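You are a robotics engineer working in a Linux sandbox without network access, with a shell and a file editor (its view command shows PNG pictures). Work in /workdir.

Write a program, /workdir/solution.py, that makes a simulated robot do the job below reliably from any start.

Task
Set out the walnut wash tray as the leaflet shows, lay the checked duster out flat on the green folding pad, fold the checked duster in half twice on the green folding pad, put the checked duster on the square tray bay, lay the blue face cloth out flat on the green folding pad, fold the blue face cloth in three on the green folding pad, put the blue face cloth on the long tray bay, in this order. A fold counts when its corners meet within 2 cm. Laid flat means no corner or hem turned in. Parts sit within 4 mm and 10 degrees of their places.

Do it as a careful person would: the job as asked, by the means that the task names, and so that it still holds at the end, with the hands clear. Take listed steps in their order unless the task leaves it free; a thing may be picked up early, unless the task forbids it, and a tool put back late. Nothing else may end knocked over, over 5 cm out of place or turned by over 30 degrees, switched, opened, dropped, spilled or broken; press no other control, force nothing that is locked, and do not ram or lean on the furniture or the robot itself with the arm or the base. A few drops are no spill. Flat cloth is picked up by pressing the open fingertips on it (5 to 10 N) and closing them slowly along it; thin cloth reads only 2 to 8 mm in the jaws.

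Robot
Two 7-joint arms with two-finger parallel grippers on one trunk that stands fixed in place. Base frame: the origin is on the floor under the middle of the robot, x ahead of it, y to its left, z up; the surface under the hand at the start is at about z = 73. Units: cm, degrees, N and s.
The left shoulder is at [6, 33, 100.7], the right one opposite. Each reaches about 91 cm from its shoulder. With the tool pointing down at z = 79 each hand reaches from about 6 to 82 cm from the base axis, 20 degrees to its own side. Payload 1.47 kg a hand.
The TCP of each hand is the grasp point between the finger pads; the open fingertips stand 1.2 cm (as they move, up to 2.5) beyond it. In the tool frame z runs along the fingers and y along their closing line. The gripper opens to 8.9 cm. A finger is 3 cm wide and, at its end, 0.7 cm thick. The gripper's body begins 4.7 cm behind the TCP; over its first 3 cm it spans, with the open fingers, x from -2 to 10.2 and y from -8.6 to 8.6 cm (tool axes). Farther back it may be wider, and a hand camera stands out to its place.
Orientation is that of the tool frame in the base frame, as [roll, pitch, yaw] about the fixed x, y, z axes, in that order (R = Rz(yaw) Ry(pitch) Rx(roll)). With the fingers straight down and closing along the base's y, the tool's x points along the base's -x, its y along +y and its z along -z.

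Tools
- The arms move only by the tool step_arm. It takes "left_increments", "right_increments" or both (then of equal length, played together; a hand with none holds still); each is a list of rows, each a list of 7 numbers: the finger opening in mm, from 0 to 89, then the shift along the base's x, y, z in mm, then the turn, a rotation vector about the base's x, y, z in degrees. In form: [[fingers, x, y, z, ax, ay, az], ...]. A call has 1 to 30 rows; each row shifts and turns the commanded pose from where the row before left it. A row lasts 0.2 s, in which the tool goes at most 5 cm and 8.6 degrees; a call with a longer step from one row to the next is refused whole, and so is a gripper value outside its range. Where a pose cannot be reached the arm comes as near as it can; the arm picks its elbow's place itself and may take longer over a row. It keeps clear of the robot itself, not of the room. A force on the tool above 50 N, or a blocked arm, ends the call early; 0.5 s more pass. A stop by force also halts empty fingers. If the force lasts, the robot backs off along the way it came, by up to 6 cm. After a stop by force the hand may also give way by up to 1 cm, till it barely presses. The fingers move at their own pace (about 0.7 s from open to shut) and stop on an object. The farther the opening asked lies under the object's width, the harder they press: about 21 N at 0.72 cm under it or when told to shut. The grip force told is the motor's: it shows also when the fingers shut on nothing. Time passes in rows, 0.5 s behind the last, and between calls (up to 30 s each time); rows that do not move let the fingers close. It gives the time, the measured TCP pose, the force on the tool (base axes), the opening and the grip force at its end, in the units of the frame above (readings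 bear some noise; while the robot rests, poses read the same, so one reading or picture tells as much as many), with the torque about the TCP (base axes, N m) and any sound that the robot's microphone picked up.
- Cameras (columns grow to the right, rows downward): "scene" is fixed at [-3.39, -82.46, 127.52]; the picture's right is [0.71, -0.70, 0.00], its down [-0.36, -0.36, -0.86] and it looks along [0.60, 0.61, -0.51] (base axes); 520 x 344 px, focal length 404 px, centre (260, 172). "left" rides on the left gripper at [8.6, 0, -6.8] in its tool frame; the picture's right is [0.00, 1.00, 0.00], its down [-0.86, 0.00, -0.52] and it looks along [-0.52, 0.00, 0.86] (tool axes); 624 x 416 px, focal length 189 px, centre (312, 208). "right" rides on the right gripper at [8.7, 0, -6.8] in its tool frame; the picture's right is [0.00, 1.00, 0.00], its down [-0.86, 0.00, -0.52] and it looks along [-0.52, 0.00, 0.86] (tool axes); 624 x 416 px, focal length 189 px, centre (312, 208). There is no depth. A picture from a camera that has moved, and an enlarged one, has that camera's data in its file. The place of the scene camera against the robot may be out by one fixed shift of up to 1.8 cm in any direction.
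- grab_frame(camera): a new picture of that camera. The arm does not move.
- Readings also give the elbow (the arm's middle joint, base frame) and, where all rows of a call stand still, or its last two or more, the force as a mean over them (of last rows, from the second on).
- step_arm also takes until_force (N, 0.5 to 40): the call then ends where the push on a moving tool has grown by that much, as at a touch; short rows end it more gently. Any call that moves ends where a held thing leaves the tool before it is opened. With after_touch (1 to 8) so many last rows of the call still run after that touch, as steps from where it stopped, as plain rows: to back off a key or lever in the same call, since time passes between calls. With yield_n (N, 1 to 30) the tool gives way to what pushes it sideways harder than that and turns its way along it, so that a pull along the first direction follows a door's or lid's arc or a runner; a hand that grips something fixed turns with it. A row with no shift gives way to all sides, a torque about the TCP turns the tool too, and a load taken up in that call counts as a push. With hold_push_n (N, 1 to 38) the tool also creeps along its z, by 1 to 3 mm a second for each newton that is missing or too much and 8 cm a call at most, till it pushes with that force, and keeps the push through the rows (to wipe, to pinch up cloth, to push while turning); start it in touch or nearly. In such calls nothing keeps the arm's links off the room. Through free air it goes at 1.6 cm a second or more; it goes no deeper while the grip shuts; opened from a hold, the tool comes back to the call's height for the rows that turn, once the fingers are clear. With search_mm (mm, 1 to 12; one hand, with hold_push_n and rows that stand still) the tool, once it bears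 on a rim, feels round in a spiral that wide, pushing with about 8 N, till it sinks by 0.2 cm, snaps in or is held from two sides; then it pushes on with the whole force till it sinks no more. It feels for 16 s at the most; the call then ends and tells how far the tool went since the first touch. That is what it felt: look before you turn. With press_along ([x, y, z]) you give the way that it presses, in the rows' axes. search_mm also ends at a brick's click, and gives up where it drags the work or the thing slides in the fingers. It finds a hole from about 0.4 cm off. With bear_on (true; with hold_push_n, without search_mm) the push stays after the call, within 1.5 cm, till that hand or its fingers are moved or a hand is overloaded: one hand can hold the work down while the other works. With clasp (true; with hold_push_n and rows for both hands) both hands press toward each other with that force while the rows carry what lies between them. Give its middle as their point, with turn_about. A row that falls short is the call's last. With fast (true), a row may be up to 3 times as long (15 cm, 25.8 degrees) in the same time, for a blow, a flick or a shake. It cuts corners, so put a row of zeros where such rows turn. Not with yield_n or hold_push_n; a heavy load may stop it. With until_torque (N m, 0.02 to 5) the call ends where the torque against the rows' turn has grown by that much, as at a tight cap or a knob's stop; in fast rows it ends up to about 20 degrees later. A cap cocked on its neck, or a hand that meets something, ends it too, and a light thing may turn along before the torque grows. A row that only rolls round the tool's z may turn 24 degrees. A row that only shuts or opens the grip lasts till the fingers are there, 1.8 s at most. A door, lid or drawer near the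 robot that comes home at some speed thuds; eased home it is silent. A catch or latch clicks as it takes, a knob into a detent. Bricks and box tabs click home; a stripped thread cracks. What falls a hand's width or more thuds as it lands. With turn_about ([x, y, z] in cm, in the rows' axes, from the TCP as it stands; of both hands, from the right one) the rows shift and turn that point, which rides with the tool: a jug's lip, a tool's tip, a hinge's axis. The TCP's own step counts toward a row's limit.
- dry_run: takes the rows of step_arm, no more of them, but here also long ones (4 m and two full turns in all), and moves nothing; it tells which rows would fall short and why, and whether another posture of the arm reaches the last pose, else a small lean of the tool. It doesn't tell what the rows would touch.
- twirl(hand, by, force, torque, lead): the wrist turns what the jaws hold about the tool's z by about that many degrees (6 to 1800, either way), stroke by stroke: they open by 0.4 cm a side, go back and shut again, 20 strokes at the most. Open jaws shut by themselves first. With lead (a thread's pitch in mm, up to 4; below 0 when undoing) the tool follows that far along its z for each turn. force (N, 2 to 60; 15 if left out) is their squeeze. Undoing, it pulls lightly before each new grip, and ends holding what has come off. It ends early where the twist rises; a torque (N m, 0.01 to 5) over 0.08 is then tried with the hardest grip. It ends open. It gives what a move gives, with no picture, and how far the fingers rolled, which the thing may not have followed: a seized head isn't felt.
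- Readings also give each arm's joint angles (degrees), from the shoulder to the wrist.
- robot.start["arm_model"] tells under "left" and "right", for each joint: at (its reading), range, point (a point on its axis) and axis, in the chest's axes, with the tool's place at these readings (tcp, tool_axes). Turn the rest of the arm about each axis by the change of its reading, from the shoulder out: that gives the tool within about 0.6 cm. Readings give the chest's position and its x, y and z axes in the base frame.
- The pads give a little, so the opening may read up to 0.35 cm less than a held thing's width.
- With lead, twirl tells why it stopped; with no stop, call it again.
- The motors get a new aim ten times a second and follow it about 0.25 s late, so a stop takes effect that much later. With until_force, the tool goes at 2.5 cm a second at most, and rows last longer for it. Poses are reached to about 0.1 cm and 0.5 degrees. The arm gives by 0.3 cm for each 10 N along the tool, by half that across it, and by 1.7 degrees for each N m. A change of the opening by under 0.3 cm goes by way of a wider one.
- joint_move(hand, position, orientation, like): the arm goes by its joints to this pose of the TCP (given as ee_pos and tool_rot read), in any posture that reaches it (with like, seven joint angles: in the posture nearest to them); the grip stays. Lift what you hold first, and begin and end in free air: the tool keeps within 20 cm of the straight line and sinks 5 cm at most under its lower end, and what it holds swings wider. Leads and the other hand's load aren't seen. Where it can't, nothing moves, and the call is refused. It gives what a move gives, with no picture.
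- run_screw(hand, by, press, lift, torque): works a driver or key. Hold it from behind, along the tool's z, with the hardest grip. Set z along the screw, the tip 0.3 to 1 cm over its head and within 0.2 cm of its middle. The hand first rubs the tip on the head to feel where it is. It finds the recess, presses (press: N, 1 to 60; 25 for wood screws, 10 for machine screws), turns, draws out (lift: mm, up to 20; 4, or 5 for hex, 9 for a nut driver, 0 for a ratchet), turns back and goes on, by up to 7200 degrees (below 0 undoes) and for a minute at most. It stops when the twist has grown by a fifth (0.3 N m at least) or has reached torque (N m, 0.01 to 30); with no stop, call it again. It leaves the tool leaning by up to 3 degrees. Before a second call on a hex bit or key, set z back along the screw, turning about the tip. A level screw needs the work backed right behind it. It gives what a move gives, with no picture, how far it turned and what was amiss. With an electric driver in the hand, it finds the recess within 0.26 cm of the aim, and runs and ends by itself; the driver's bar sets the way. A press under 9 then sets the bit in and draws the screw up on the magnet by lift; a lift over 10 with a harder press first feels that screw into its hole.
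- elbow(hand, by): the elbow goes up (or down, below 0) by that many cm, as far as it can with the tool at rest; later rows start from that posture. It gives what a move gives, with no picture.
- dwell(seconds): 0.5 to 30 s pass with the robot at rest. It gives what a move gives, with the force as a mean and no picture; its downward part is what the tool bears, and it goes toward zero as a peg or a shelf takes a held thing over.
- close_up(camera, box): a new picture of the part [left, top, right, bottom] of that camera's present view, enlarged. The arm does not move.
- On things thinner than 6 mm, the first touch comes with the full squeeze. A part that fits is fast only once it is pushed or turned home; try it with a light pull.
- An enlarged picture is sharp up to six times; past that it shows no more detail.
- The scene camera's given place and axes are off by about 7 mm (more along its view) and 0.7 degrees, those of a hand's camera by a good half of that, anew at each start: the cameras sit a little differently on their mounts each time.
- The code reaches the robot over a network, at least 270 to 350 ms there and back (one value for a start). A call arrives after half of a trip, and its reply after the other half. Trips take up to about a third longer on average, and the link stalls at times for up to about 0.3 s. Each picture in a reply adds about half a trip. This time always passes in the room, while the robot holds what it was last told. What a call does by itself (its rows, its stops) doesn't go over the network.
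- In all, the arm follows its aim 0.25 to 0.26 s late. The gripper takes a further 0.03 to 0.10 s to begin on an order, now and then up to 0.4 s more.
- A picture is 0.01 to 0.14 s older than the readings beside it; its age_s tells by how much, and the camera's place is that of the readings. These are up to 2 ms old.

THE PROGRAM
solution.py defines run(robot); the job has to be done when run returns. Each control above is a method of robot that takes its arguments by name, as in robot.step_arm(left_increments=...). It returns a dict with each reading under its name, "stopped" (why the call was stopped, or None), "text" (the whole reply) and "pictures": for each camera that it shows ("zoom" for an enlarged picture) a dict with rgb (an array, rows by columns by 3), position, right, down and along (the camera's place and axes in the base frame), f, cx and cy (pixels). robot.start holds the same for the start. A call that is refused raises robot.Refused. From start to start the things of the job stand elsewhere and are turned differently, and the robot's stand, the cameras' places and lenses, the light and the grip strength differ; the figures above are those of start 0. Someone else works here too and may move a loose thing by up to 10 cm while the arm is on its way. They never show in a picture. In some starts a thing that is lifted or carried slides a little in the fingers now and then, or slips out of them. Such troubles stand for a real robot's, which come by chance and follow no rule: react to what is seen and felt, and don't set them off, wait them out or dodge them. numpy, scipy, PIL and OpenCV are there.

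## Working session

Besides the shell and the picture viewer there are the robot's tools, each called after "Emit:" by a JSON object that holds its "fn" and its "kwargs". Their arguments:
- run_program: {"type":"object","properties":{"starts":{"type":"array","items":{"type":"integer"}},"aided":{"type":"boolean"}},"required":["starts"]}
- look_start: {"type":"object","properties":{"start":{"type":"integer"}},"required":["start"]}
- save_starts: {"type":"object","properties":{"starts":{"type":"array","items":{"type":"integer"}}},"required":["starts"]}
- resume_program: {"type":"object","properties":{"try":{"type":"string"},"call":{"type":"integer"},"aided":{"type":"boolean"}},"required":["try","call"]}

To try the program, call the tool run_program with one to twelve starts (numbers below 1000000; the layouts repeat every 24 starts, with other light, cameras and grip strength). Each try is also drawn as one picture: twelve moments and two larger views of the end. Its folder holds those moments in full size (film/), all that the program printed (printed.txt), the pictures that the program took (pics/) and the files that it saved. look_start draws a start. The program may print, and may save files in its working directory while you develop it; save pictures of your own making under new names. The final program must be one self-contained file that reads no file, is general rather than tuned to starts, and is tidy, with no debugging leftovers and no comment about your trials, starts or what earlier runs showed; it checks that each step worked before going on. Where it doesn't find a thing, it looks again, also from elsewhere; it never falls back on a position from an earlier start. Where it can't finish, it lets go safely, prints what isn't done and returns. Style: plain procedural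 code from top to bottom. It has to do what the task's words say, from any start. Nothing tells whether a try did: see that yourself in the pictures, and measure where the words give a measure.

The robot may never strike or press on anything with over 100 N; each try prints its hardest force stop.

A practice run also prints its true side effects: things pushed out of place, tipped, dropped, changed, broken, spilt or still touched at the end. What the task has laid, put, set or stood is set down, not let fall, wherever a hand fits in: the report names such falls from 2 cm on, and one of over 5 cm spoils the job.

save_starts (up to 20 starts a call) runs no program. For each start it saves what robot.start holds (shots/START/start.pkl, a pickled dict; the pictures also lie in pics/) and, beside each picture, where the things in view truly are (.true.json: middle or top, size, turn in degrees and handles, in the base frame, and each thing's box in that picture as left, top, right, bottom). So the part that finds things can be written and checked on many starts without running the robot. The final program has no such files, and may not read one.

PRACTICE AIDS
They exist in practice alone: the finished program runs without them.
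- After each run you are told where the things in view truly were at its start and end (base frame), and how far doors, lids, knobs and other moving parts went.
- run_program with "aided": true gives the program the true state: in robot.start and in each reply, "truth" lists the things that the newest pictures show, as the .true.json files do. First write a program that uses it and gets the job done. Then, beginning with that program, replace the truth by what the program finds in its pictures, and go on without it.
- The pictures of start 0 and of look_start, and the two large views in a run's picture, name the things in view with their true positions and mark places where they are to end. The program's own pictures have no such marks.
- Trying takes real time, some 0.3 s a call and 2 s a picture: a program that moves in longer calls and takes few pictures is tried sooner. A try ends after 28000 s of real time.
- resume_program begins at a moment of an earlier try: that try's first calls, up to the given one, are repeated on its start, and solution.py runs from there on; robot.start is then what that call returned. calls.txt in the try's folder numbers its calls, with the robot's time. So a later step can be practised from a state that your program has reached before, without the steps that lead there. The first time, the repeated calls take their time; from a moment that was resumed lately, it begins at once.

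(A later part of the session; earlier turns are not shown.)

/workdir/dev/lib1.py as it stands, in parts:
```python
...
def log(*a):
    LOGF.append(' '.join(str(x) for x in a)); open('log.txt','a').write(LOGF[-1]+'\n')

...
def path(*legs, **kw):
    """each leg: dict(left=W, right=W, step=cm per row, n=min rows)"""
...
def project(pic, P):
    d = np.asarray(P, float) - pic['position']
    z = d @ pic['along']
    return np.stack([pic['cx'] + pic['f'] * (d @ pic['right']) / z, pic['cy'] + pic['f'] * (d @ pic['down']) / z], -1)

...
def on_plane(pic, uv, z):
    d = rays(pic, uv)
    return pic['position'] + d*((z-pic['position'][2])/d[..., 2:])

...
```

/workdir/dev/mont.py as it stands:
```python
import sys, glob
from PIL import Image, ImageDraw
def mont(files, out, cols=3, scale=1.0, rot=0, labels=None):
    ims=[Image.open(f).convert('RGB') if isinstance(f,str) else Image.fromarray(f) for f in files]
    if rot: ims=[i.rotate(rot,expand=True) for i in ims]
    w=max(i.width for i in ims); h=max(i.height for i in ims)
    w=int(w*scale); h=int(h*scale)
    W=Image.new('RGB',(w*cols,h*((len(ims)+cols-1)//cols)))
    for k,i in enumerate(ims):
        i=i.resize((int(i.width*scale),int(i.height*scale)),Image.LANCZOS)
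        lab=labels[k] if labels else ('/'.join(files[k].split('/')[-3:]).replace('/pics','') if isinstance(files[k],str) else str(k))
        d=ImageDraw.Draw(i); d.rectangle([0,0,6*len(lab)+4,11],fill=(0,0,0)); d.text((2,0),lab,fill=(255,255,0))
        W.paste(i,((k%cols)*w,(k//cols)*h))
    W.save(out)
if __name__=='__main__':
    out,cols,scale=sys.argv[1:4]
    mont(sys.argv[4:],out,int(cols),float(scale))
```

Emit:
{"fn": "run_program", "kwargs": {"starts": [8,9,10,11,12,13,14,15], "aided": true}}

```text
start 8: the program ran to its end; ended at 157 s after 72 calls; force stops 0; side effects: none; picture: runs/008_start8/film.png
truly, at the start (base frame, cm): white soap dish middle [68.2, 4.1, 74.2], turned -159.0 degrees; lilac guest soap middle [68.0, 21.8, 74.2], turned 152.0 degrees; teal tooth mug middle [73.0, -12.9, 77.2], turned 51.0 degrees; green shampoo bottle middle [75.9, -27.5, 76.6], turned 88.0 degrees; orange shower gel bottle middle [72.3, -21.7, 76.6], turned -19.0 degrees; pink lotion bottle middle [65.3, -15.8, 76.6], turned -162.0 degrees; checked duster middle [43.5, 33.2, 75.0]; green folding pad top [45.5, 3.5, 73.3], turned 90.0 degrees; square tray bay top [39.3, -26.2, 73.6], turned 90.0 degrees; blue face cloth middle [59.8, 29.3, 74.7]; long tray bay top [45.5, -41.6, 73.6], turned 90.0 degrees
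truly, at the end (base frame, cm): white soap dish middle [68.2, 4.1, 74.2], turned -159.0 degrees; lilac guest soap middle [68.0, 21.8, 74.2], turned 152.0 degrees; teal tooth mug middle [73.0, -12.9, 77.2], turned 51.0 degrees; green shampoo bottle middle [75.9, -27.5, 76.6], turned 88.0 degrees; orange shower gel bottle middle [72.3, -21.7, 76.6], turned -19.0 degrees; pink lotion bottle middle [65.3, -15.8, 76.6], turned -162.0 degrees; checked duster middle [40.8, 3.6, 74.1]; green folding pad top [45.5, 3.5, 73.3], turned 90.0 degrees; square tray bay top [39.3, -26.2, 73.6], turned 90.0 degrees; blue face cloth middle [59.8, 29.3, 74.7]; long tray bay top [45.5, -41.6, 73.6], turned 90.0 degrees; walnut wash tray middle [45.5, -32.5, 73.9], turned -90.0 degrees

start 9: the program ran to its end; ended at 148 s after 64 calls; force stops 0; side effects: none; picture: runs/008_start9/film.png
truly, at the start (base frame, cm): white soap dish middle [64.0, -3.2, 74.2], turned -88.0 degrees; lilac guest soap middle [65.4, 14.7, 74.2], turned -119.0 degrees; teal tooth mug middle [64.0, -14.0, 77.2], turned -90.0 degrees; green shampoo bottle middle [64.8, -28.9, 76.6], turned 1.0 degrees; orange shower gel bottle middle [60.8, -21.3, 76.6], turned -75.0 degrees; pink lotion bottle middle [65.4, -41.3, 76.6], turned 48.0 degrees; checked duster middle [34.4, 17.6, 74.7]; green folding pad top [40.5, -6.5, 73.3], turned 90.0 degrees; square tray bay top [34.3, -36.2, 73.6], turned 90.0 degrees; blue face cloth middle [53.5, 23.2, 75.2]; long tray bay top [40.5, -51.6, 73.6], turned 90.0 degrees; walnut wash tray middle [40.5, -42.5, 73.9], turned -90.0 degrees; wash tray leaflet middle [82.4, -9.2, 86.3], turned -93.0 degrees
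truly, at the end (base frame, cm): white soap dish middle [64.0, -3.2, 74.2], turned -88.0 degrees; lilac guest soap middle [65.4, 14.7, 74.2], turned -119.0 degrees; teal tooth mug middle [64.0, -14.0, 77.2], turned -90.0 degrees; green shampoo bottle middle [64.8, -28.9, 76.6], turned 1.0 degrees; orange shower gel bottle middle [60.8, -21.3, 76.6], turned -75.0 degrees; pink lotion bottle middle [65.4, -41.3, 76.6], turned 48.0 degrees; checked duster middle [34.4, 17.6, 74.7]; green folding pad top [40.5, -6.5, 73.3], turned 90.0 degrees; square tray bay top [34.3, -36.2, 73.6], turned 90.0 degrees; blue face cloth middle [41.5, 1.6, 74.6]; long tray bay top [40.5, -51.6, 73.6], turned 90.0 degrees; walnut wash tray middle [40.5, -42.5, 73.9], turned -90.0 degrees

start 10: the program ran to its end; ended at 162 s after 63 calls; force stops 0; side effects: none; picture: runs/008_start10/film.png
truly, at the start (base frame, cm): white soap dish middle [69.2, 15.5, 74.2], turned -91.0 degrees; lilac guest soap middle [68.0, 28.4, 74.2], turned -153.0 degrees; teal tooth mug middle [68.7, 5.6, 77.2], turned -169.0 degrees; green shampoo bottle middle [65.4, -18.7, 76.6], turned -118.0 degrees; orange shower gel bottle middle [67.2, -8.0, 76.6], turned 25.0 degrees; pink lotion bottle middle [71.5, -22.2, 76.6], turned 118.0 degrees; checked duster middle [33.9, 35.1, 75.4]; green folding pad top [45.5, 8.5, 73.3], turned 90.0 degrees; square tray bay top [39.3, -21.2, 73.6], turned 90.0 degrees; blue face cloth middle [57.3, 44.7, 75.0]; long tray bay top [45.5, -36.6, 73.6], turned 90.0 degrees; walnut wash tray middle [45.5, -27.5, 73.9], turned -90.0 degrees; wash tray leaflet middle [85.9, 3.7, 86.3], turned -88.0 degrees
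truly, at the end (base frame, cm): white soap dish middle [69.2, 15.5, 74.2], turned -91.0 degrees; lilac guest soap middle [68.0, 28.4, 74.2], turned -153.0 degrees; teal tooth mug middle [68.7, 5.6, 77.2], turned -169.0 degrees; green shampoo bottle middle [65.4, -18.7, 76.6], turned -118.0 degrees; orange shower gel bottle middle [67.2, -8.0, 76.6], turned 25.0 degrees; pink lotion bottle middle [71.5, -22.2, 76.6], turned 118.0 degrees; checked duster middle [45.9, 9.5, 73.6]; green folding pad top [45.5, 8.5, 73.3], turned 90.0 degrees; square tray bay top [39.3, -21.2, 73.6], turned 90.0 degrees; blue face cloth middle [57.3, 44.7, 75.0]; long tray bay top [45.5, -36.6, 73.6], turned 90.0 degrees; walnut wash tray middle [45.5, -27.5, 73.9], turned -90.0 degrees

start 11: the program ran to its end; ended at 132 s after 56 calls; force stops 0; side effects: none; picture: runs/008_start11/film.png
truly, at the start (base frame, cm): white soap dish middle [65.4, 15.7, 74.2], turned 30.0 degrees; lilac guest soap middle [64.9, 26.6, 74.2], turned -21.0 degrees; teal tooth mug middle [68.0, 0.2, 77.2], turned 16.0 degrees; green shampoo bottle middle [63.5, -16.7, 76.6], turned -123.0 degrees; orange shower gel bottle middle [67.6, -27.8, 76.6], turned 117.0 degrees; pink lotion bottle middle [66.9, -8.4, 76.6], turned 116.0 degrees; checked duster middle [36.3, 31.1, 75.1]; green folding pad top [40.5, 8.5, 73.3], turned 90.0 degrees; square tray bay top [34.3, -21.2, 73.6], turned 90.0 degrees; blue face cloth middle [57.1, 39.1, 75.1]; long tray bay top [40.5, -36.6, 73.6], turned 90.0 degrees; walnut wash tray middle [40.5, -27.5, 73.9], turned -90.0 degrees
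truly, at the end (base frame, cm): white soap dish middle [65.4, 15.7, 74.2], turned 30.0 degrees; lilac guest soap middle [64.9, 26.6, 74.2], turned -21.0 degrees; teal tooth mug middle [68.0, 0.2, 77.2], turned 16.0 degrees; green shampoo bottle middle [63.5, -16.7, 76.6], turned -123.0 degrees; orange shower gel bottle middle [67.6, -27.8, 76.6], turned 117.0 degrees; pink lotion bottle middle [66.9, -8.4, 76.6], turned 116.0 degrees; checked duster middle [36.3, 31.1, 75.1]; green folding pad top [40.5, 8.5, 73.3], turned 90.0 degrees; square tray bay top [34.3, -21.2, 73.6], turned 90.0 degrees; blue face cloth middle [40.2, 7.8, 73.8]; long tray bay top [40.5, -36.6, 73.6], turned 90.0 degrees; walnut wash tray middle [40.5, -27.5, 73.9], turned -90.0 degrees

start 12: the program ran to its end; ended at 152 s after 63 calls; force stops 1, the hardest at 50 N; side effects: none; picture: runs/008_start12/film.png
truly, at the start (base frame, cm): white soap dish middle [76.2, 3.2, 74.2], turned -67.0 degrees; lilac guest soap middle [76.2, 17.0, 74.2], turned 43.0 degrees; teal tooth mug middle [77.1, -10.6, 77.2], turned 40.0 degrees; green shampoo bottle middle [73.1, -41.7, 76.6], turned 14.0 degrees; orange shower gel bottle middle [75.4, -25.6, 76.6], turned -162.0 degrees; pink lotion bottle middle [70.1, -5.6, 76.6], turned 92.0 degrees; checked duster middle [36.3, 26.4, 74.4]; green folding pad top [50.5, -1.5, 73.3], turned 90.0 degrees; square tray bay top [44.3, -31.2, 73.6], turned 90.0 degrees; blue face cloth middle [60.4, 28.7, 75.2]; long tray bay top [50.5, -46.6, 73.6], turned 90.0 degrees; walnut wash tray middle [50.5, -37.5, 73.9], turned -90.0 degrees; wash tray leaflet middle [92.9, -5.0, 86.3], turned -90.0 degrees
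truly, at the end (base frame, cm): white soap dish middle [76.2, 3.2, 74.2], turned -67.0 degrees; lilac guest soap middle [76.2, 17.0, 74.2], turned 43.0 degrees; teal tooth mug middle [77.1, -10.6, 77.2], turned 40.0 degrees; green shampoo bottle middle [73.1, -41.7, 76.6], turned 14.0 degrees; orange shower gel bottle middle [75.4, -25.6, 76.6], turned -162.0 degrees; pink lotion bottle middle [70.1, -5.6, 76.6], turned 92.0 degrees; checked duster middle [50.6, -0.4, 73.6]; green folding pad top [50.5, -1.5, 73.3], turned 90.0 degrees; square tray bay top [44.3, -31.2, 73.6], turned 90.0 degrees; blue face cloth middle [60.4, 28.7, 75.2]; long tray bay top [50.5, -46.6, 73.6], turned 90.0 degrees; walnut wash tray middle [50.5, -37.5, 73.9], turned -90.0 degrees

start 13: the program ran to its end; ended at 149 s after 63 calls; force stops 0; side effects: none; picture: runs/008_start13/film.png
truly, at the start (base frame, cm): white soap dish middle [76.6, 3.3, 74.2], turned -87.0 degrees; lilac guest soap middle [81.2, 22.6, 74.2], turned 16.0 degrees; teal tooth mug middle [73.5, -8.8, 77.2], turned -159.0 degrees; green shampoo bottle middle [70.9, -20.0, 76.6], turned 19.0 degrees; orange shower gel bottle middle [72.8, -41.6, 76.6], turned -152.0 degrees; pink lotion bottle middle [75.5, -27.1, 76.6], turned -10.0 degrees; checked duster middle [36.3, 26.9, 74.6]; green folding pad top [50.5, -1.5, 73.3], turned 90.0 degrees; square tray bay top [44.3, -31.2, 73.6], turned 90.0 degrees; blue face cloth middle [63.4, 23.8, 74.9]; long tray bay top [50.5, -46.6, 73.6], turned 90.0 degrees; walnut wash tray middle [50.5, -37.5, 73.9], turned -90.0 degrees
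truly, at the end (base frame, cm): white soap dish middle [76.6, 3.3, 74.2], turned -87.0 degrees; lilac guest soap middle [81.2, 22.6, 74.2], turned 16.0 degrees; teal tooth mug middle [73.5, -8.8, 77.2], turned -159.0 degrees; green shampoo bottle middle [70.9, -20.0, 76.6], turned 19.0 degrees; orange shower gel bottle middle [72.8, -41.6, 76.6], turned -152.0 degrees; pink lotion bottle middle [75.5, -27.1, 76.6], turned -10.0 degrees; checked duster middle [36.3, 26.9, 74.6]; green folding pad top [50.5, -1.5, 73.3], turned 90.0 degrees; square tray bay top [44.3, -31.2, 73.6], turned 90.0 degrees; blue face cloth middle [50.4, -1.4, 73.6]; long tray bay top [50.5, -46.6, 73.6], turned 90.0 degrees; walnut wash tray middle [50.5, -37.5, 73.9], turned -90.0 degrees

start 14: the program ran to its end; ended at 133 s after 64 calls; force stops 0; side effects: none; picture: runs/008_start14/film.png
truly, at the start (base frame, cm): white soap dish middle [74.2, 4.4, 74.2], turned -113.0 degrees; lilac guest soap middle [75.4, 16.3, 74.2], turned 169.0 degrees; teal tooth mug middle [74.2, -10.6, 77.2], turned 7.0 degrees; green shampoo bottle middle [77.3, -26.3, 76.6], turned -173.0 degrees; orange shower gel bottle middle [69.6, -25.8, 76.6], turned -89.0 degrees; pink lotion bottle middle [67.4, 18.5, 76.6], turned -92.0 degrees; checked duster middle [45.5, 18.9, 75.3]; green folding pad top [50.5, -1.5, 73.3], turned 90.0 degrees; square tray bay top [44.3, -31.2, 73.6], turned 90.0 degrees; blue face cloth middle [65.4, 30.6, 74.7]; long tray bay top [50.5, -46.6, 73.6], turned 90.0 degrees; walnut wash tray middle [50.5, -37.5, 73.9], turned -90.0 degrees
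truly, at the end (base frame, cm): white soap dish middle [74.2, 4.4, 74.2], turned -113.0 degrees; lilac guest soap middle [75.4, 16.3, 74.2], turned 169.0 degrees; teal tooth mug middle [74.2, -10.6, 77.2], turned 7.0 degrees; green shampoo bottle middle [77.3, -26.3, 76.6], turned -173.0 degrees; orange shower gel bottle middle [69.6, -25.8, 76.6], turned -89.0 degrees; pink lotion bottle middle [67.4, 18.5, 76.6], turned -92.0 degrees; checked duster middle [67.3, -4.6, 75.0]; green folding pad top [50.5, -1.5, 73.3], turned 90.0 degrees; square tray bay top [44.3, -31.2, 73.6], turned 90.0 degrees; blue face cloth middle [65.4, 30.6, 74.7]; long tray bay top [50.5, -46.6, 73.6], turned 90.0 degrees; wash tray leaflet middle [92.2, -1.5, 86.3], turned -86.0 degrees; walnut wash tray middle [50.5, -37.5, 73.9], turned -90.0 degrees

start 15: the program crashed; ended at 4 s after 2 calls; force stops 0; side effects: none; picture: runs/008_start15/film.png
truly, at the start (base frame, cm): white soap dish middle [74.0, 14.0, 74.2], turned -99.0 degrees; lilac guest soap middle [74.9, 30.2, 74.2], turned -43.0 degrees; teal tooth mug middle [72.7, 2.6, 77.2], turned -93.0 degrees; green shampoo bottle middle [70.3, -13.8, 76.6], turned -130.0 degrees; orange shower gel bottle middle [69.8, -5.9, 76.6], turned -35.0 degrees; pink lotion bottle middle [77.5, -11.1, 76.6], turned 18.0 degrees; checked duster middle [34.3, 34.3, 72.8]; green folding pad top [50.5, 8.5, 73.3], turned 90.0 degrees; square tray bay top [44.3, -21.2, 73.6], turned 90.0 degrees; blue face cloth middle [59.0, 43.8, 75.1]; long tray bay top [50.5, -36.6, 73.6], turned 90.0 degrees; walnut wash tray middle [50.5, -27.5, 73.9], turned -90.0 degrees
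truly, at the end (base frame, cm): white soap dish middle [74.0, 14.0, 74.2], turned -99.0 degrees; lilac guest soap middle [74.9, 30.2, 74.2], turned -43.0 degrees; teal tooth mug middle [72.7, 2.6, 77.2], turned -93.0 degrees; green shampoo bottle middle [70.3, -13.8, 76.6], turned -130.0 degrees; orange shower gel bottle middle [69.8, -5.9, 76.6], turned -35.0 degrees; pink lotion bottle middle [77.5, -11.1, 76.6], turned 18.0 degrees; checked duster middle [34.3, 34.3, 72.8]; green folding pad top [50.5, 8.5, 73.3], turned 90.0 degrees; square tray bay top [44.3, -21.2, 73.6], turned 90.0 degrees; blue face cloth middle [59.0, 43.8, 75.1]; long tray bay top [50.5, -36.6, 73.6], turned 90.0 degrees; walnut wash tray middle [50.5, -27.5, 73.9], turned -90.0 degrees
Traceback (most recent call last):
  File "solution.py", line 306, in run
    calib_views(P); tell('calib')
    ~~~~~~~~~~~^^^
  File "solution.py", line 282, in calib_views
    if k==0 and h=='right': jmove(h,p,a)
                            ~~~~~^^^^^^^
  File "solution.py", line 96, in jmove
    r = note(S['robot'].joint_move(hand=h, position=[float(x) for x in p], orientation=[float(x) for x in Rot.from_matrix(tool(ang)).as_euler('xyz', degrees=True)], like=[float(x) for x in like]), 'jmove')
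             ~~~~~~~~~~~~~~~~~~~~~^^^^^^^^^^^^^^^^^^^^^^^^^^^^^^^^^^^^^^^^^^^^^^^^^^^^^^^^^^^^^^^^^^^^^^^^^^^^^^^^^^^^^^^^^^^^^^^^^^^^^^^^^^^^^^^^^^^^^^^^^^^^^^^^^^^^^^^^^^^^^^^^^^^^^^^^^^^^^^^^^
Refused: it found no way there; nothing moved
```

```bash
cd /workdir; for d in runs/008*; do echo $d; grep -v -E "^\[(took|swapped|up|calib)|^area" $d/log.txt | sed -E 's/ (L|R|F)\[[^]]*\]//g; s/tip .*len/len/' | cut -c1-110 | tr '\n' ';'; echo; done;  python3 dev/mont.py dev/m.png 6 0.5 $(for d in runs/008*; do ls $d/pics/*zoom.png | tail -n +6 | (cat; yes $d/pics/000_scene.png | head -3) | head -3; done)
```

```text
runs/008_start10
[pinch] t=66.7 rt=117 w0.76 w8.85;len 26.0;stopped stopped in row 6 (right hand): the held thing left the tool; the commanded pose is now the;len 33.0;[diag] t=97.8 rt=258 w0.2 w0.16;[apex] t=117.0 rt=332 w0.2 w0.3;span 21.270519504704158;stopped stopped in row 8 (left hand): the force on the tool changed by as much as was asked; the c;[taut] t=124.0 rt=363 w0.2 w0.3;span 24.872893852671424;[pass1] t=135.3 rt=405 w8.85 w4.5;hem 26.374266456872384;[two] t=148.2 rt=444 w0.31 w0.23;[two up] t=151.1 rt=462 w0.3 w0.23;[pass2] t=161.2 rt=496 w8.88 w4.51;
runs/008_start11
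[pinch] t=62.1 rt=106 w0.6 w8.87;len 13.5;len 27.0;[diag] t=99.5 rt=321 w0.22 w0.32;[apex] t=115.3 rt=379 w0.22 w1.02;span 16.3346900797046;stopped stopped in row 4 (right hand): the force on the tool changed by as much as was asked; the ;[taut] t=121.0 rt=401 w0.22 w0.92;span 16.81220431584785;[pass1] t=130.9 rt=434 w8.88 w4.54;hem 15.322606301483113;
runs/008_start12
[pinch] t=59.8 rt=102 w1.1 w8.9;len 22.5;len 31.1;[diag] t=93.8 rt=259 w0.21 w0.17;[apex] t=107.5 rt=313 w0.21 w0.84;span 21.215284584468815;stopped stopped in row 8 (left hand): the force on the tool changed by as much as was asked; the c;[taut] t=113.6 rt=344 w0.21 w0.2;span 24.743963920741592;[pass1] t=125.2 rt=374 w8.89 w4.48;hem 28.23812832438255;stopped stopped in row 16 (left hand): the force on the tool passed its limit at 50 N (the reading;[two] t=138.6 rt=414 w0.76 w0.27;[two up] t=141.6 rt=430 w0.24 w0.27;[pass2] t=151.7 rt=459 w8.87 w4.5;
runs/008_start13
[pinch] t=59.4 rt=113 w0.47 w8.88;len 23.7;len 30.6;[diag] t=89.8 rt=250 w0.19 w0.18;[apex] t=104.7 rt=305 w0.19 w0.24;span 20.643878027153715;stopped stopped in row 7 (left hand): the force on the tool changed by as much as was asked; the c;[taut] t=111.2 rt=335 w0.19 w0.24;span 22.33451540623332;[pass1] t=122.1 rt=372 w8.89 w4.52;hem 25.95748021506951;[two] t=135.3 rt=404 w0.57 w0.24;[two up] t=138.3 rt=421 w0.22 w0.24;[pass2] t=148.2 rt=457 w8.88 w4.43;
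runs/008_start14
[pinch] t=55.5 rt=92 w0.55 w8.89;len 28.7;len 29.4;len 30.2;[diag] t=103.0 rt=322 w0.14 w0.19;[apex] t=121.4 rt=394 w0.14 w0.78;span 23.011112532861162;stopped stopped in row 7 (left hand): the force on the tool changed by as much as was asked; the c;[taut] t=127.3 rt=423 w0.14 w0.25;span 25.060591996303188;short left 40.0 0.2 [39.5 11.  76.3] [270.   0.   0.] [12.2, 57.5, 42.7, 20.1, -36.8, 107.2, 116.4];short right 40.1 0.1 [ 39.5 -14.   76.3] [90.  0.  0.] [9.9, 45.4, 17.5, 40.1, -12.5, 95.7, 111.1];short left 26.5 91.6 [ 44.7  -1.5 102. ] [180. -20.   0.] [12.0, 56.8, 41.6, 20.4, -35.3, 106.9, 115.9];short right 27.1 0.1 [ 50.5 -31.5  95.3] [90.  0.  0.] [13.9, 53.7, 14.7, 20.8, -12.3, 106.0, 109.2];[pass1] t=132.4 rt=444 w4.49 w4.43;hem 16.571418758460894;
runs/008_start15

runs/008_start8
[pinch] t=60.6 rt=101 w1.23 w8.89;len 23.3;len 27.6;len 28.0;len 27.9;[diag] t=122.0 rt=385 w0.2 w0.25;[apex] t=140.2 rt=446 w0.2 w0.3;span 20.664701788315266;stopped stopped in row 7 (left hand): the force on the tool changed by as much as was asked; the c;[taut] t=146.0 rt=479 w0.2 w0.3;span 23.22271723696955;[pass1] t=156.6 rt=516 w8.88 w4.45;hem 19.560543172352503;
runs/008_start9
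[pinch] t=64.8 rt=123 w0.65 w8.88;len 15.4;len 22.0;len 27.7;[diag] t=111.4 rt=373 w0.19 w0.19;[apex] t=129.3 rt=444 w0.19 w0.0;span 18.402021628071193;stopped stopped in row 3 (right hand): the held thing left the tool; the commanded pose is now the;[taut] t=133.6 rt=470 w0.19 w0.0;span 21.218307416404215;[pass1] t=146.9 rt=519 w8.89 w4.44;hem 4.673540779485659;grep: runs/008_start15/log.txt: No such file or directory
ls: cannot access 'runs/008_start15/pics/*zoom.png': No such file or directory
```

View /workdir/dev/m.png

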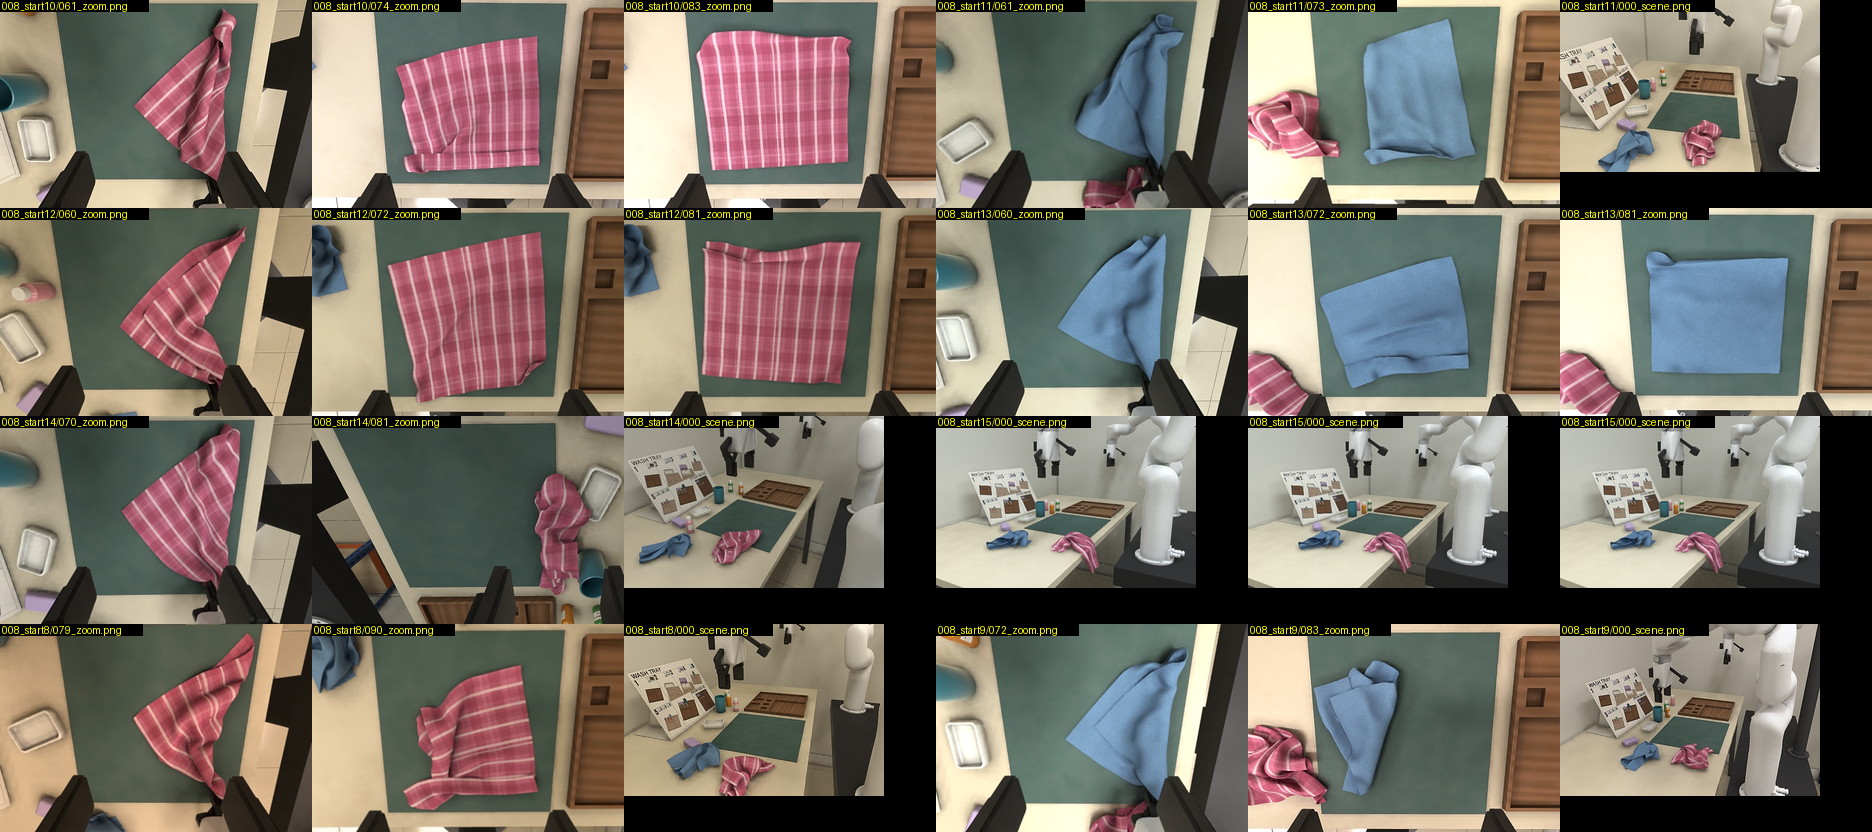

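```bash
cd /workdir; ls dev; for s in 10 12 13; do grep "^area" runs/008_start$s/log.txt | tail -2 | cut -c1-330; done; python3 - <<'E'
import pickle
L=pickle.load(open('/workdir/runs/008_start14/log.pkl','rb'))
for i,(w,r) in enumerate(L[-6:]):
    if 'clock' in r: print(w, r['clock'], r['left_ee_pos'], r['right_ee_pos'], r['stopped'], [l for l in r['text'].split('\n') if not l.startswith(('left_','right_','chest','clock'))])
for s in (10,12,13):
    L=pickle.load(open(f'/workdir/runs/008_start{s}/log.pkl','rb'))
    print([t for t in L[-1][1]['truth'] if 'corners' in t and t['centre'][2]<74])
E
python3 dev/mont.py dev/m.png 3 1 $(for s in 10 12 13; do ls runs/008_start$s/pics/*zoom.png | tail -1; done) $(for s in 10 12 13; do ls runs/008_start$s/pics/*left.png | tail -1; done)
```

```text
lib0.py
lib1.py
m.png
m2.png
m_right0.png
m_right1.png
m_scene0.png
m_scene1.png
mont.py
t1.py
t2.py
t3.py
t4.py
t5.py
area 598 corners [([52.2, 22.0], 88, 0.02, 0.19), ([34.2, 21.6], 114, 0.25, 0.62), ([32.0, 21.3], 101, 0.1, 0.38), ([33.3, -6.3], 79, 0.04, 0.37), ([57.6, -3.8], 87, 0.03, 0.17)]
area 680 corners [([53.9, 23.8], 141, 0.03, 0.48), ([32.4, 22.5], 91, 0.03, 0.17), ([34.0, -5.2], 90, 0.03, 0.19), ([57.2, -4.0], 99, 0.1, 0.54)]
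area 740 corners [([59.1, 13.5], 90, 0.02, 0.18), ([32.0, 9.3], 73, 0.07, 0.53), ([64.8, -14.2], 88, 0.03, 0.12)]
area 704 corners [([38.3, 14.6], 86, 0.04, 0.32), ([36.3, -13.8], 85, 0.05, 0.15), ([63.1, -16.0], 75, 0.02, 0.28), ([63.1, 11.9], 98, 0.14, 0.37)]
area 510 corners [([53.3, 14.7], 93, 0.03, 0.37), ([35.1, 9.4], 86, 0.05, 0.37), ([39.4, -14.6], 84, 0.02, 0.22), ([60.6, -10.2], 101, 0.02, 0.16)]
area 565 corners [([61.6, 11.3], 80, 0.09, 0.62), ([38.6, 11.6], 92, 0.02, 0.1), ([38.2, -14.5], 85, 0.03, 0.3), ([60.4, -14.8], 85, 0.02, 0.27)]
step 125.2 [55.43, 9.99, 105.42] [55.69, -13.07, 105.93] None ["left joints allow a turn about the tool's z of: [330.0, -50.0]", "right joints allow a turn about the tool's z of: [60.0, -320.0]"]
step 127.3 [55.43, 11.33, 105.85] [55.5, -14.43, 105.69] stopped in row 7 (left hand): the force on the tool changed by as much as was asked; the commanded pose now lies on the row's line, as far along as the tool got ["left joints allow a turn about the tool's z of: [330.0, -50.0]", "right joints allow a turn about the tool's z of: [60.0, -290.0]", "stopped in row 7 (left hand): the force on the tool changed by as much as was asked; the commanded pose now lies on the row's line, as far along as the tool got"]
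step 129.5 [67.99, 11.03, 104.4] [68.58, -14.14, 103.97] None ['left hand out of reach, approached as far as the arm can: row 3 (row 3: the arm is stretched; short by 0.6 cm and 0.0 degrees)', "left joints allow a turn about the tool's z of: [290.0, -60.0]", "right joints allow a turn about the tool's z of: [70.0, -290.0]"]
step 132.4 [67.94, 11.05, 105.01] [68.36, -14.14, 105.95] None ['left hand out of reach, approached as far as the arm can: row 5 (row 5: the arm is stretched; short by 3.6 cm and 0.0 degrees)', 'right hand out of reach, approached as far as the arm can: row 5 (row 5: the arm is stretched; short by 2.1 cm and 0.0 degrees)', "left joints allow a turn about the tool's z of: [290.0, -60.0]", "right joints allow a turn about the tool's z of: [70.0, -290.0]"]
[{'name': 'checked duster', 'centre': [45.9, 9.5, 73.6], 'corners': [[31.7, 22.7, 73.5], [33.5, -4.8, 73.7], [55.6, -3.8, 73.4], [53.9, 23.8, 74.0]], 'top_z': 75.3}]
[{'name': 'checked duster', 'centre': [50.6, -0.4, 73.6], 'corners': [[37.5, -12.3, 76.3], [62.3, -14.7, 73.4], [62.8, 11.9, 73.5], [38.5, 14.7, 73.4]], 'top_z': 76.3}]
[{'name': 'blue face cloth', 'centre': [50.4, -1.4, 73.6], 'corners': [[38.9, 11.6, 73.5], [38.6, -13.9, 73.8], [60.1, -14.1, 74.2], [61.1, 10.7, 74.0]], 'top_z': 75.9}]
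```

View /workdir/dev/m.png

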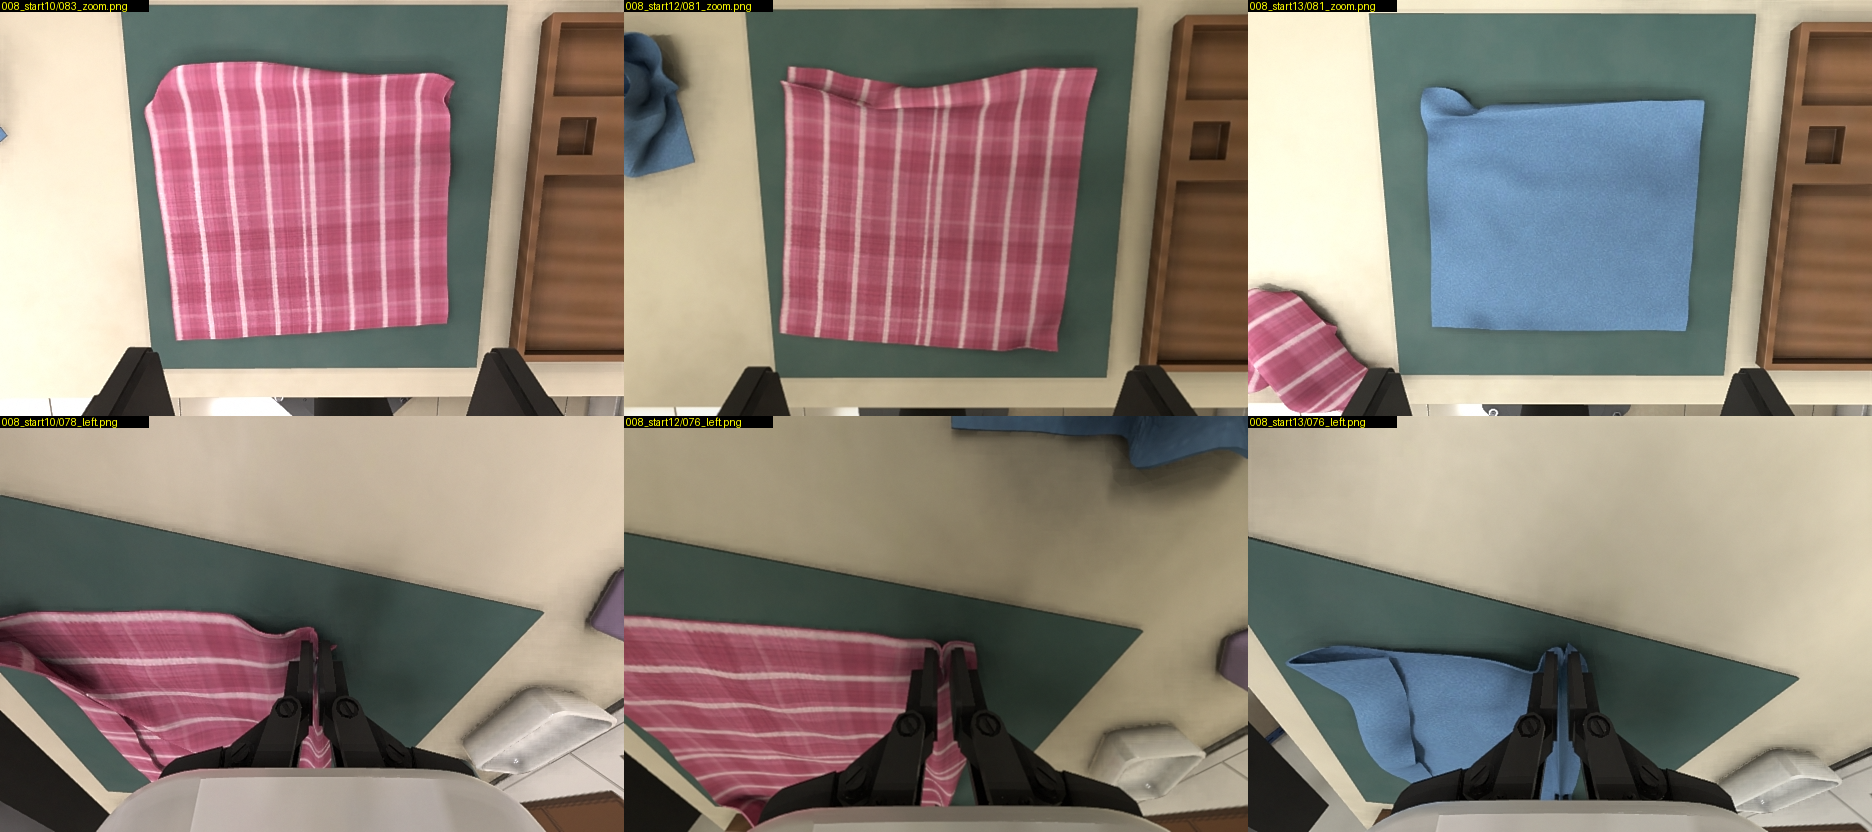

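```bash
cd /workdir; cat > dev/off.py <<'E'
import sys, glob, json, pickle, os
sys.path.insert(0,'/workdir/dev')
import numpy as np, cv2
from PIL import Image
from mont import mont
def load(f):
    p=json.load(open(f[:-4]+'.json'))
    for k in ('position','right','down','along'): p[k]=np.array(p[k],float)
    p['rgb']=np.array(Image.open(f).convert('RGB')); p['file']=f
    return p
def truth0(run):
    T={}
    for w,r in pickle.load(open(run+'/log.pkl','rb'))[:25]:
        for t in r.get('truth',[]): T.setdefault(t['name'],t)
    return T
E
cat > dev/cal.py <<'E'
from off import *
from lib1 import *
from scipy.optimize import least_squares
from scipy.ndimage import map_coordinates
def corrected(pic, k):
    C=np.stack([pic['right'],pic['down'],pic['along']],1)
    C2=C@Rot.from_rotvec(k[3:6],degrees=True).as_matrix()
    q=dict(pic); q['position']=pic['position']+C@k[:3]; q['right'],q['down'],q['along']=C2.T
    if len(k)>6: q['f']=pic['f']*(1+k[6]/100)
    return q
def pad_edges(pad, n=40):
    c,s=math.cos(math.radians(pad[2])),math.sin(math.radians(pad[2])); R=np.array([[c,-s],[s,c]])
    t=np.linspace(-16,16,n); P=[];N=[]
    for nx,ny in ((1,0),(-1,0),(0,1),(0,-1)):
        nn=R@[nx,ny]; tt=R@[-ny,nx]
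        P.append(pad[:2]+17*nn+t[:,None]*tt); N.append(np.tile(nn,(n,1)))
    return np.vstack(P),np.vstack(N)
def edge_px(pic,pad,reach):
    P,N=pad_edges(pad); s=np.arange(-reach,reach+1e-6,0.04)
    Q=P[:,None]+N[:,None]*s[None,:,None]; uv=project(pic,np.dstack([Q,np.full(Q.shape[:2],pad[3])]))
    ok=(uv>2).all((1,2))&(uv[...,0]<622).all(1)&(uv[...,1]<414).all(1)
    r=map_coordinates(pic['rgb'][...,0].astype(float),[uv[...,1]-.5,uv[...,0]-.5],order=1)
    g=map_coordinates(pic['rgb'][...,1].astype(float),[uv[...,1]-.5,uv[...,0]-.5],order=1)
    lo,hi=r[:,:3].mean(1),r[:,-3:].mean(1)
    ok&=(g[:,:3].mean(1)>1.08*lo)&(hi>1.8*lo)&(g[:,-3:].mean(1)>0.75*hi)&(lo>15)
    i=np.argmax(r>((lo+hi)/2)[:,None],1).clip(1); a=np.arange(len(i))
    f=((lo+hi)/2-r[a,i-1])/np.maximum(r[a,i]-r[a,i-1],1e-3)
    u=uv[a,i-1]+(uv[a,i]-uv[a,i-1])*f.clip(0,1)[:,None]
    return u[ok],np.nonzero(ok)[0]
def calib(pics,pad,usef=True):
    x=np.r_[np.zeros(7),pad]
    for reach in (1.6,0.9,0.7):
        obs=[edge_px(corrected(p,x[:7]),x[7:],reach) for p in pics]
        def res(x):
            P,N=pad_edges(x[7:]); o=[]
            for p,(u,i) in zip(pics,obs):
                o.append(((on_plane(corrected(p,x[:7]),u,x[10])[:,:2]-P[i])*N[i]).sum(1))
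            return np.r_[np.concatenate(o)/0.03,x[:3]/0.5,x[3:6]/0.5,x[6]/(2 if usef else 0.001),(x[10]-73.3)/0.3]
        r=least_squares(res,x,loss='soft_l1'); x=r.x
    return x,[len(o[1]) for o in obs],np.median(abs(r.fun))*0.03
if __name__=='__main__':
  np.set_printoptions(precision=2,suppress=True,linewidth=200)
  for run in sorted(glob.glob('/workdir/runs/008*')):
    if not os.path.exists(run+'/log.pkl'): continue
    P=np.array(truth0(run)['green folding pad']['top'])
    for h in ('right','left'):
        pics=[load(f) for f in sorted(glob.glob(run+f'/pics/*_{h}.png'))[1:4]]
        for usef in (True,False):
            x,n,e=calib(pics,np.r_[P[:2]+0.3,0,73.3],usef)
            print(run[-7:],h[0],x[:7],x[7:]-[P[0],P[1],0,73.3],n,round(e,3))
E
cd dev; python3 cal.py; python3 mont.py m.png 3 0.8 $(ls ../runs/008_start10/pics/*.png | sed -n 4,12p)
```

```text
start10 r [-0.12  0.23 -0.33  0.08  0.32 -0.26 -0.3 ] [-0.04  0.14  0.11 -0.12] [155, 112, 126] 0.014
start10 r [-0.13  0.2  -0.42  0.04  0.32 -0.26 -0.  ] [-0.04  0.14  0.12 -0.13] [155, 113, 126] 0.014
start10 l [-0.22  0.32  0.05 -0.38 -0.   -0.03 -0.28] [-0.03  0.03 -0.03 -0.12] [155, 111, 126] 0.014
start10 l [-0.22  0.29 -0.04 -0.44 -0.   -0.03 -0.  ] [-0.03  0.03 -0.04 -0.13] [155, 111, 126] 0.015
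start11 r [-0.18  0.26  0.71  0.37  0.04 -0.15 -1.05] [ 0.2  -0.05 -0.01 -0.17] [144, 97, 114] 0.011
start11 r [-0.17  0.15  0.4   0.2   0.03 -0.17 -0.  ] [ 0.2  -0.05  0.01 -0.21] [144, 98, 113] 0.015
start11 l [ 0.03  0.06 -0.52 -0.37  0.03 -0.19 -0.46] [ 0.04 -0.04 -0.03 -0.03] [141, 99, 113] 0.011
start11 l [ 0.02  0.   -0.67 -0.46  0.03 -0.18 -0.  ] [ 0.04 -0.04 -0.03 -0.03] [141, 99, 113] 0.012
start12 r [ 0.25 -0.04  0.81 -0.03  0.04  0.08 -0.83] [ 0.22 -0.01 -0.01 -0.2 ] [160, 110, 128] 0.014
start12 r [ 0.26 -0.14  0.56 -0.17  0.03  0.07 -0.  ] [ 0.22 -0.01 -0.   -0.22] [160, 110, 128] 0.019
start12 l [-0.39  0.11  0.72  0.27 -0.16  0.28 -0.18] [ 0.12  0.01 -0.05 -0.1 ] [159, 110, 128] 0.013
start12 l [-0.4   0.09  0.66  0.25 -0.16  0.28 -0.  ] [ 0.12  0.01 -0.06 -0.1 ] [159, 110, 128] 0.014
start13 r [ 0.44  0.09  0.04 -0.06  0.13  0.39 -0.39] [ 0.06  0.09  0.09 -0.23] [158, 112, 129] 0.014
start13 r [ 0.44  0.04 -0.08 -0.13  0.13  0.39 -0.  ] [ 0.06  0.09  0.1  -0.24] [158, 112, 129] 0.014
start13 l [-0.19 -0.24  0.35 -0.09  0.06 -0.09 -0.44] [-0.02  0.02  0.08 -0.11] [160, 110, 127] 0.014
start13 l [-0.18 -0.3   0.22 -0.16  0.05 -0.08 -0.  ] [-0.02  0.02  0.07 -0.12] [160, 110, 126] 0.014
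start14 r [ 0.    0.16 -0.52 -0.09  0.13  0.42 -0.69] [ 0.13 -0.09  0.02 -0.2 ] [138, 94, 113] 0.011
start14 r [ 0.01  0.07 -0.73 -0.21  0.12  0.41 -0.  ] [ 0.13 -0.09  0.03 -0.22] [138, 94, 112] 0.014
start14 l [ 0.09 -0.23  0.67  0.16 -0.03  0.2   0.02] [ 0.02  0.05  0.04 -0.19] [146, 93, 112] 0.014
start14 l [ 0.09 -0.23  0.68  0.16 -0.03  0.2   0.  ] [ 0.02  0.05  0.04 -0.19] [146, 93, 112] 0.014
_start8 r [-0.04  0.16  0.47 -0.29 -0.39 -0.35 -1.01] [ 0.08 -0.12 -0.05 -0.23] [87, 37, 68] 0.011
_start8 r [-0.02  0.13 -0.27 -0.42 -0.46 -0.02 -0.  ] [ 0.04 -0.18 -0.37  0.17] [82, 37, 69] 0.012
_start8 l [ 0.13 -0.17  0.41  0.03 -0.18  0.27 -0.91] [ 0.07 -0.   -0.05 -0.13] [160, 111, 127] 0.01
_start8 l [ 0.13 -0.27  0.13 -0.11 -0.19  0.29 -0.  ] [ 0.08 -0.   -0.07 -0.15] [160, 112, 127] 0.013
_start9 r [-0.01  0.15  0.39 -0.22 -0.08 -0.2  -0.39] [-0.12  0.06  0.22 -0.13] [149, 100, 116] 0.01
_start9 r [-0.01  0.1   0.27 -0.29 -0.08 -0.2  -0.  ] [-0.12  0.06  0.22 -0.14] [149, 100, 116] 0.011
_start9 l [ 0.03 -0.13  0.32  0.58  0.12  0.03  0.04] [-0.03  0.03  0.18 -0.11] [149, 100, 115] 0.016
_start9 l [ 0.03 -0.13  0.33  0.58  0.12  0.03  0.  ] [-0.03  0.03  0.18 -0.11] [149, 100, 115] 0.016
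```

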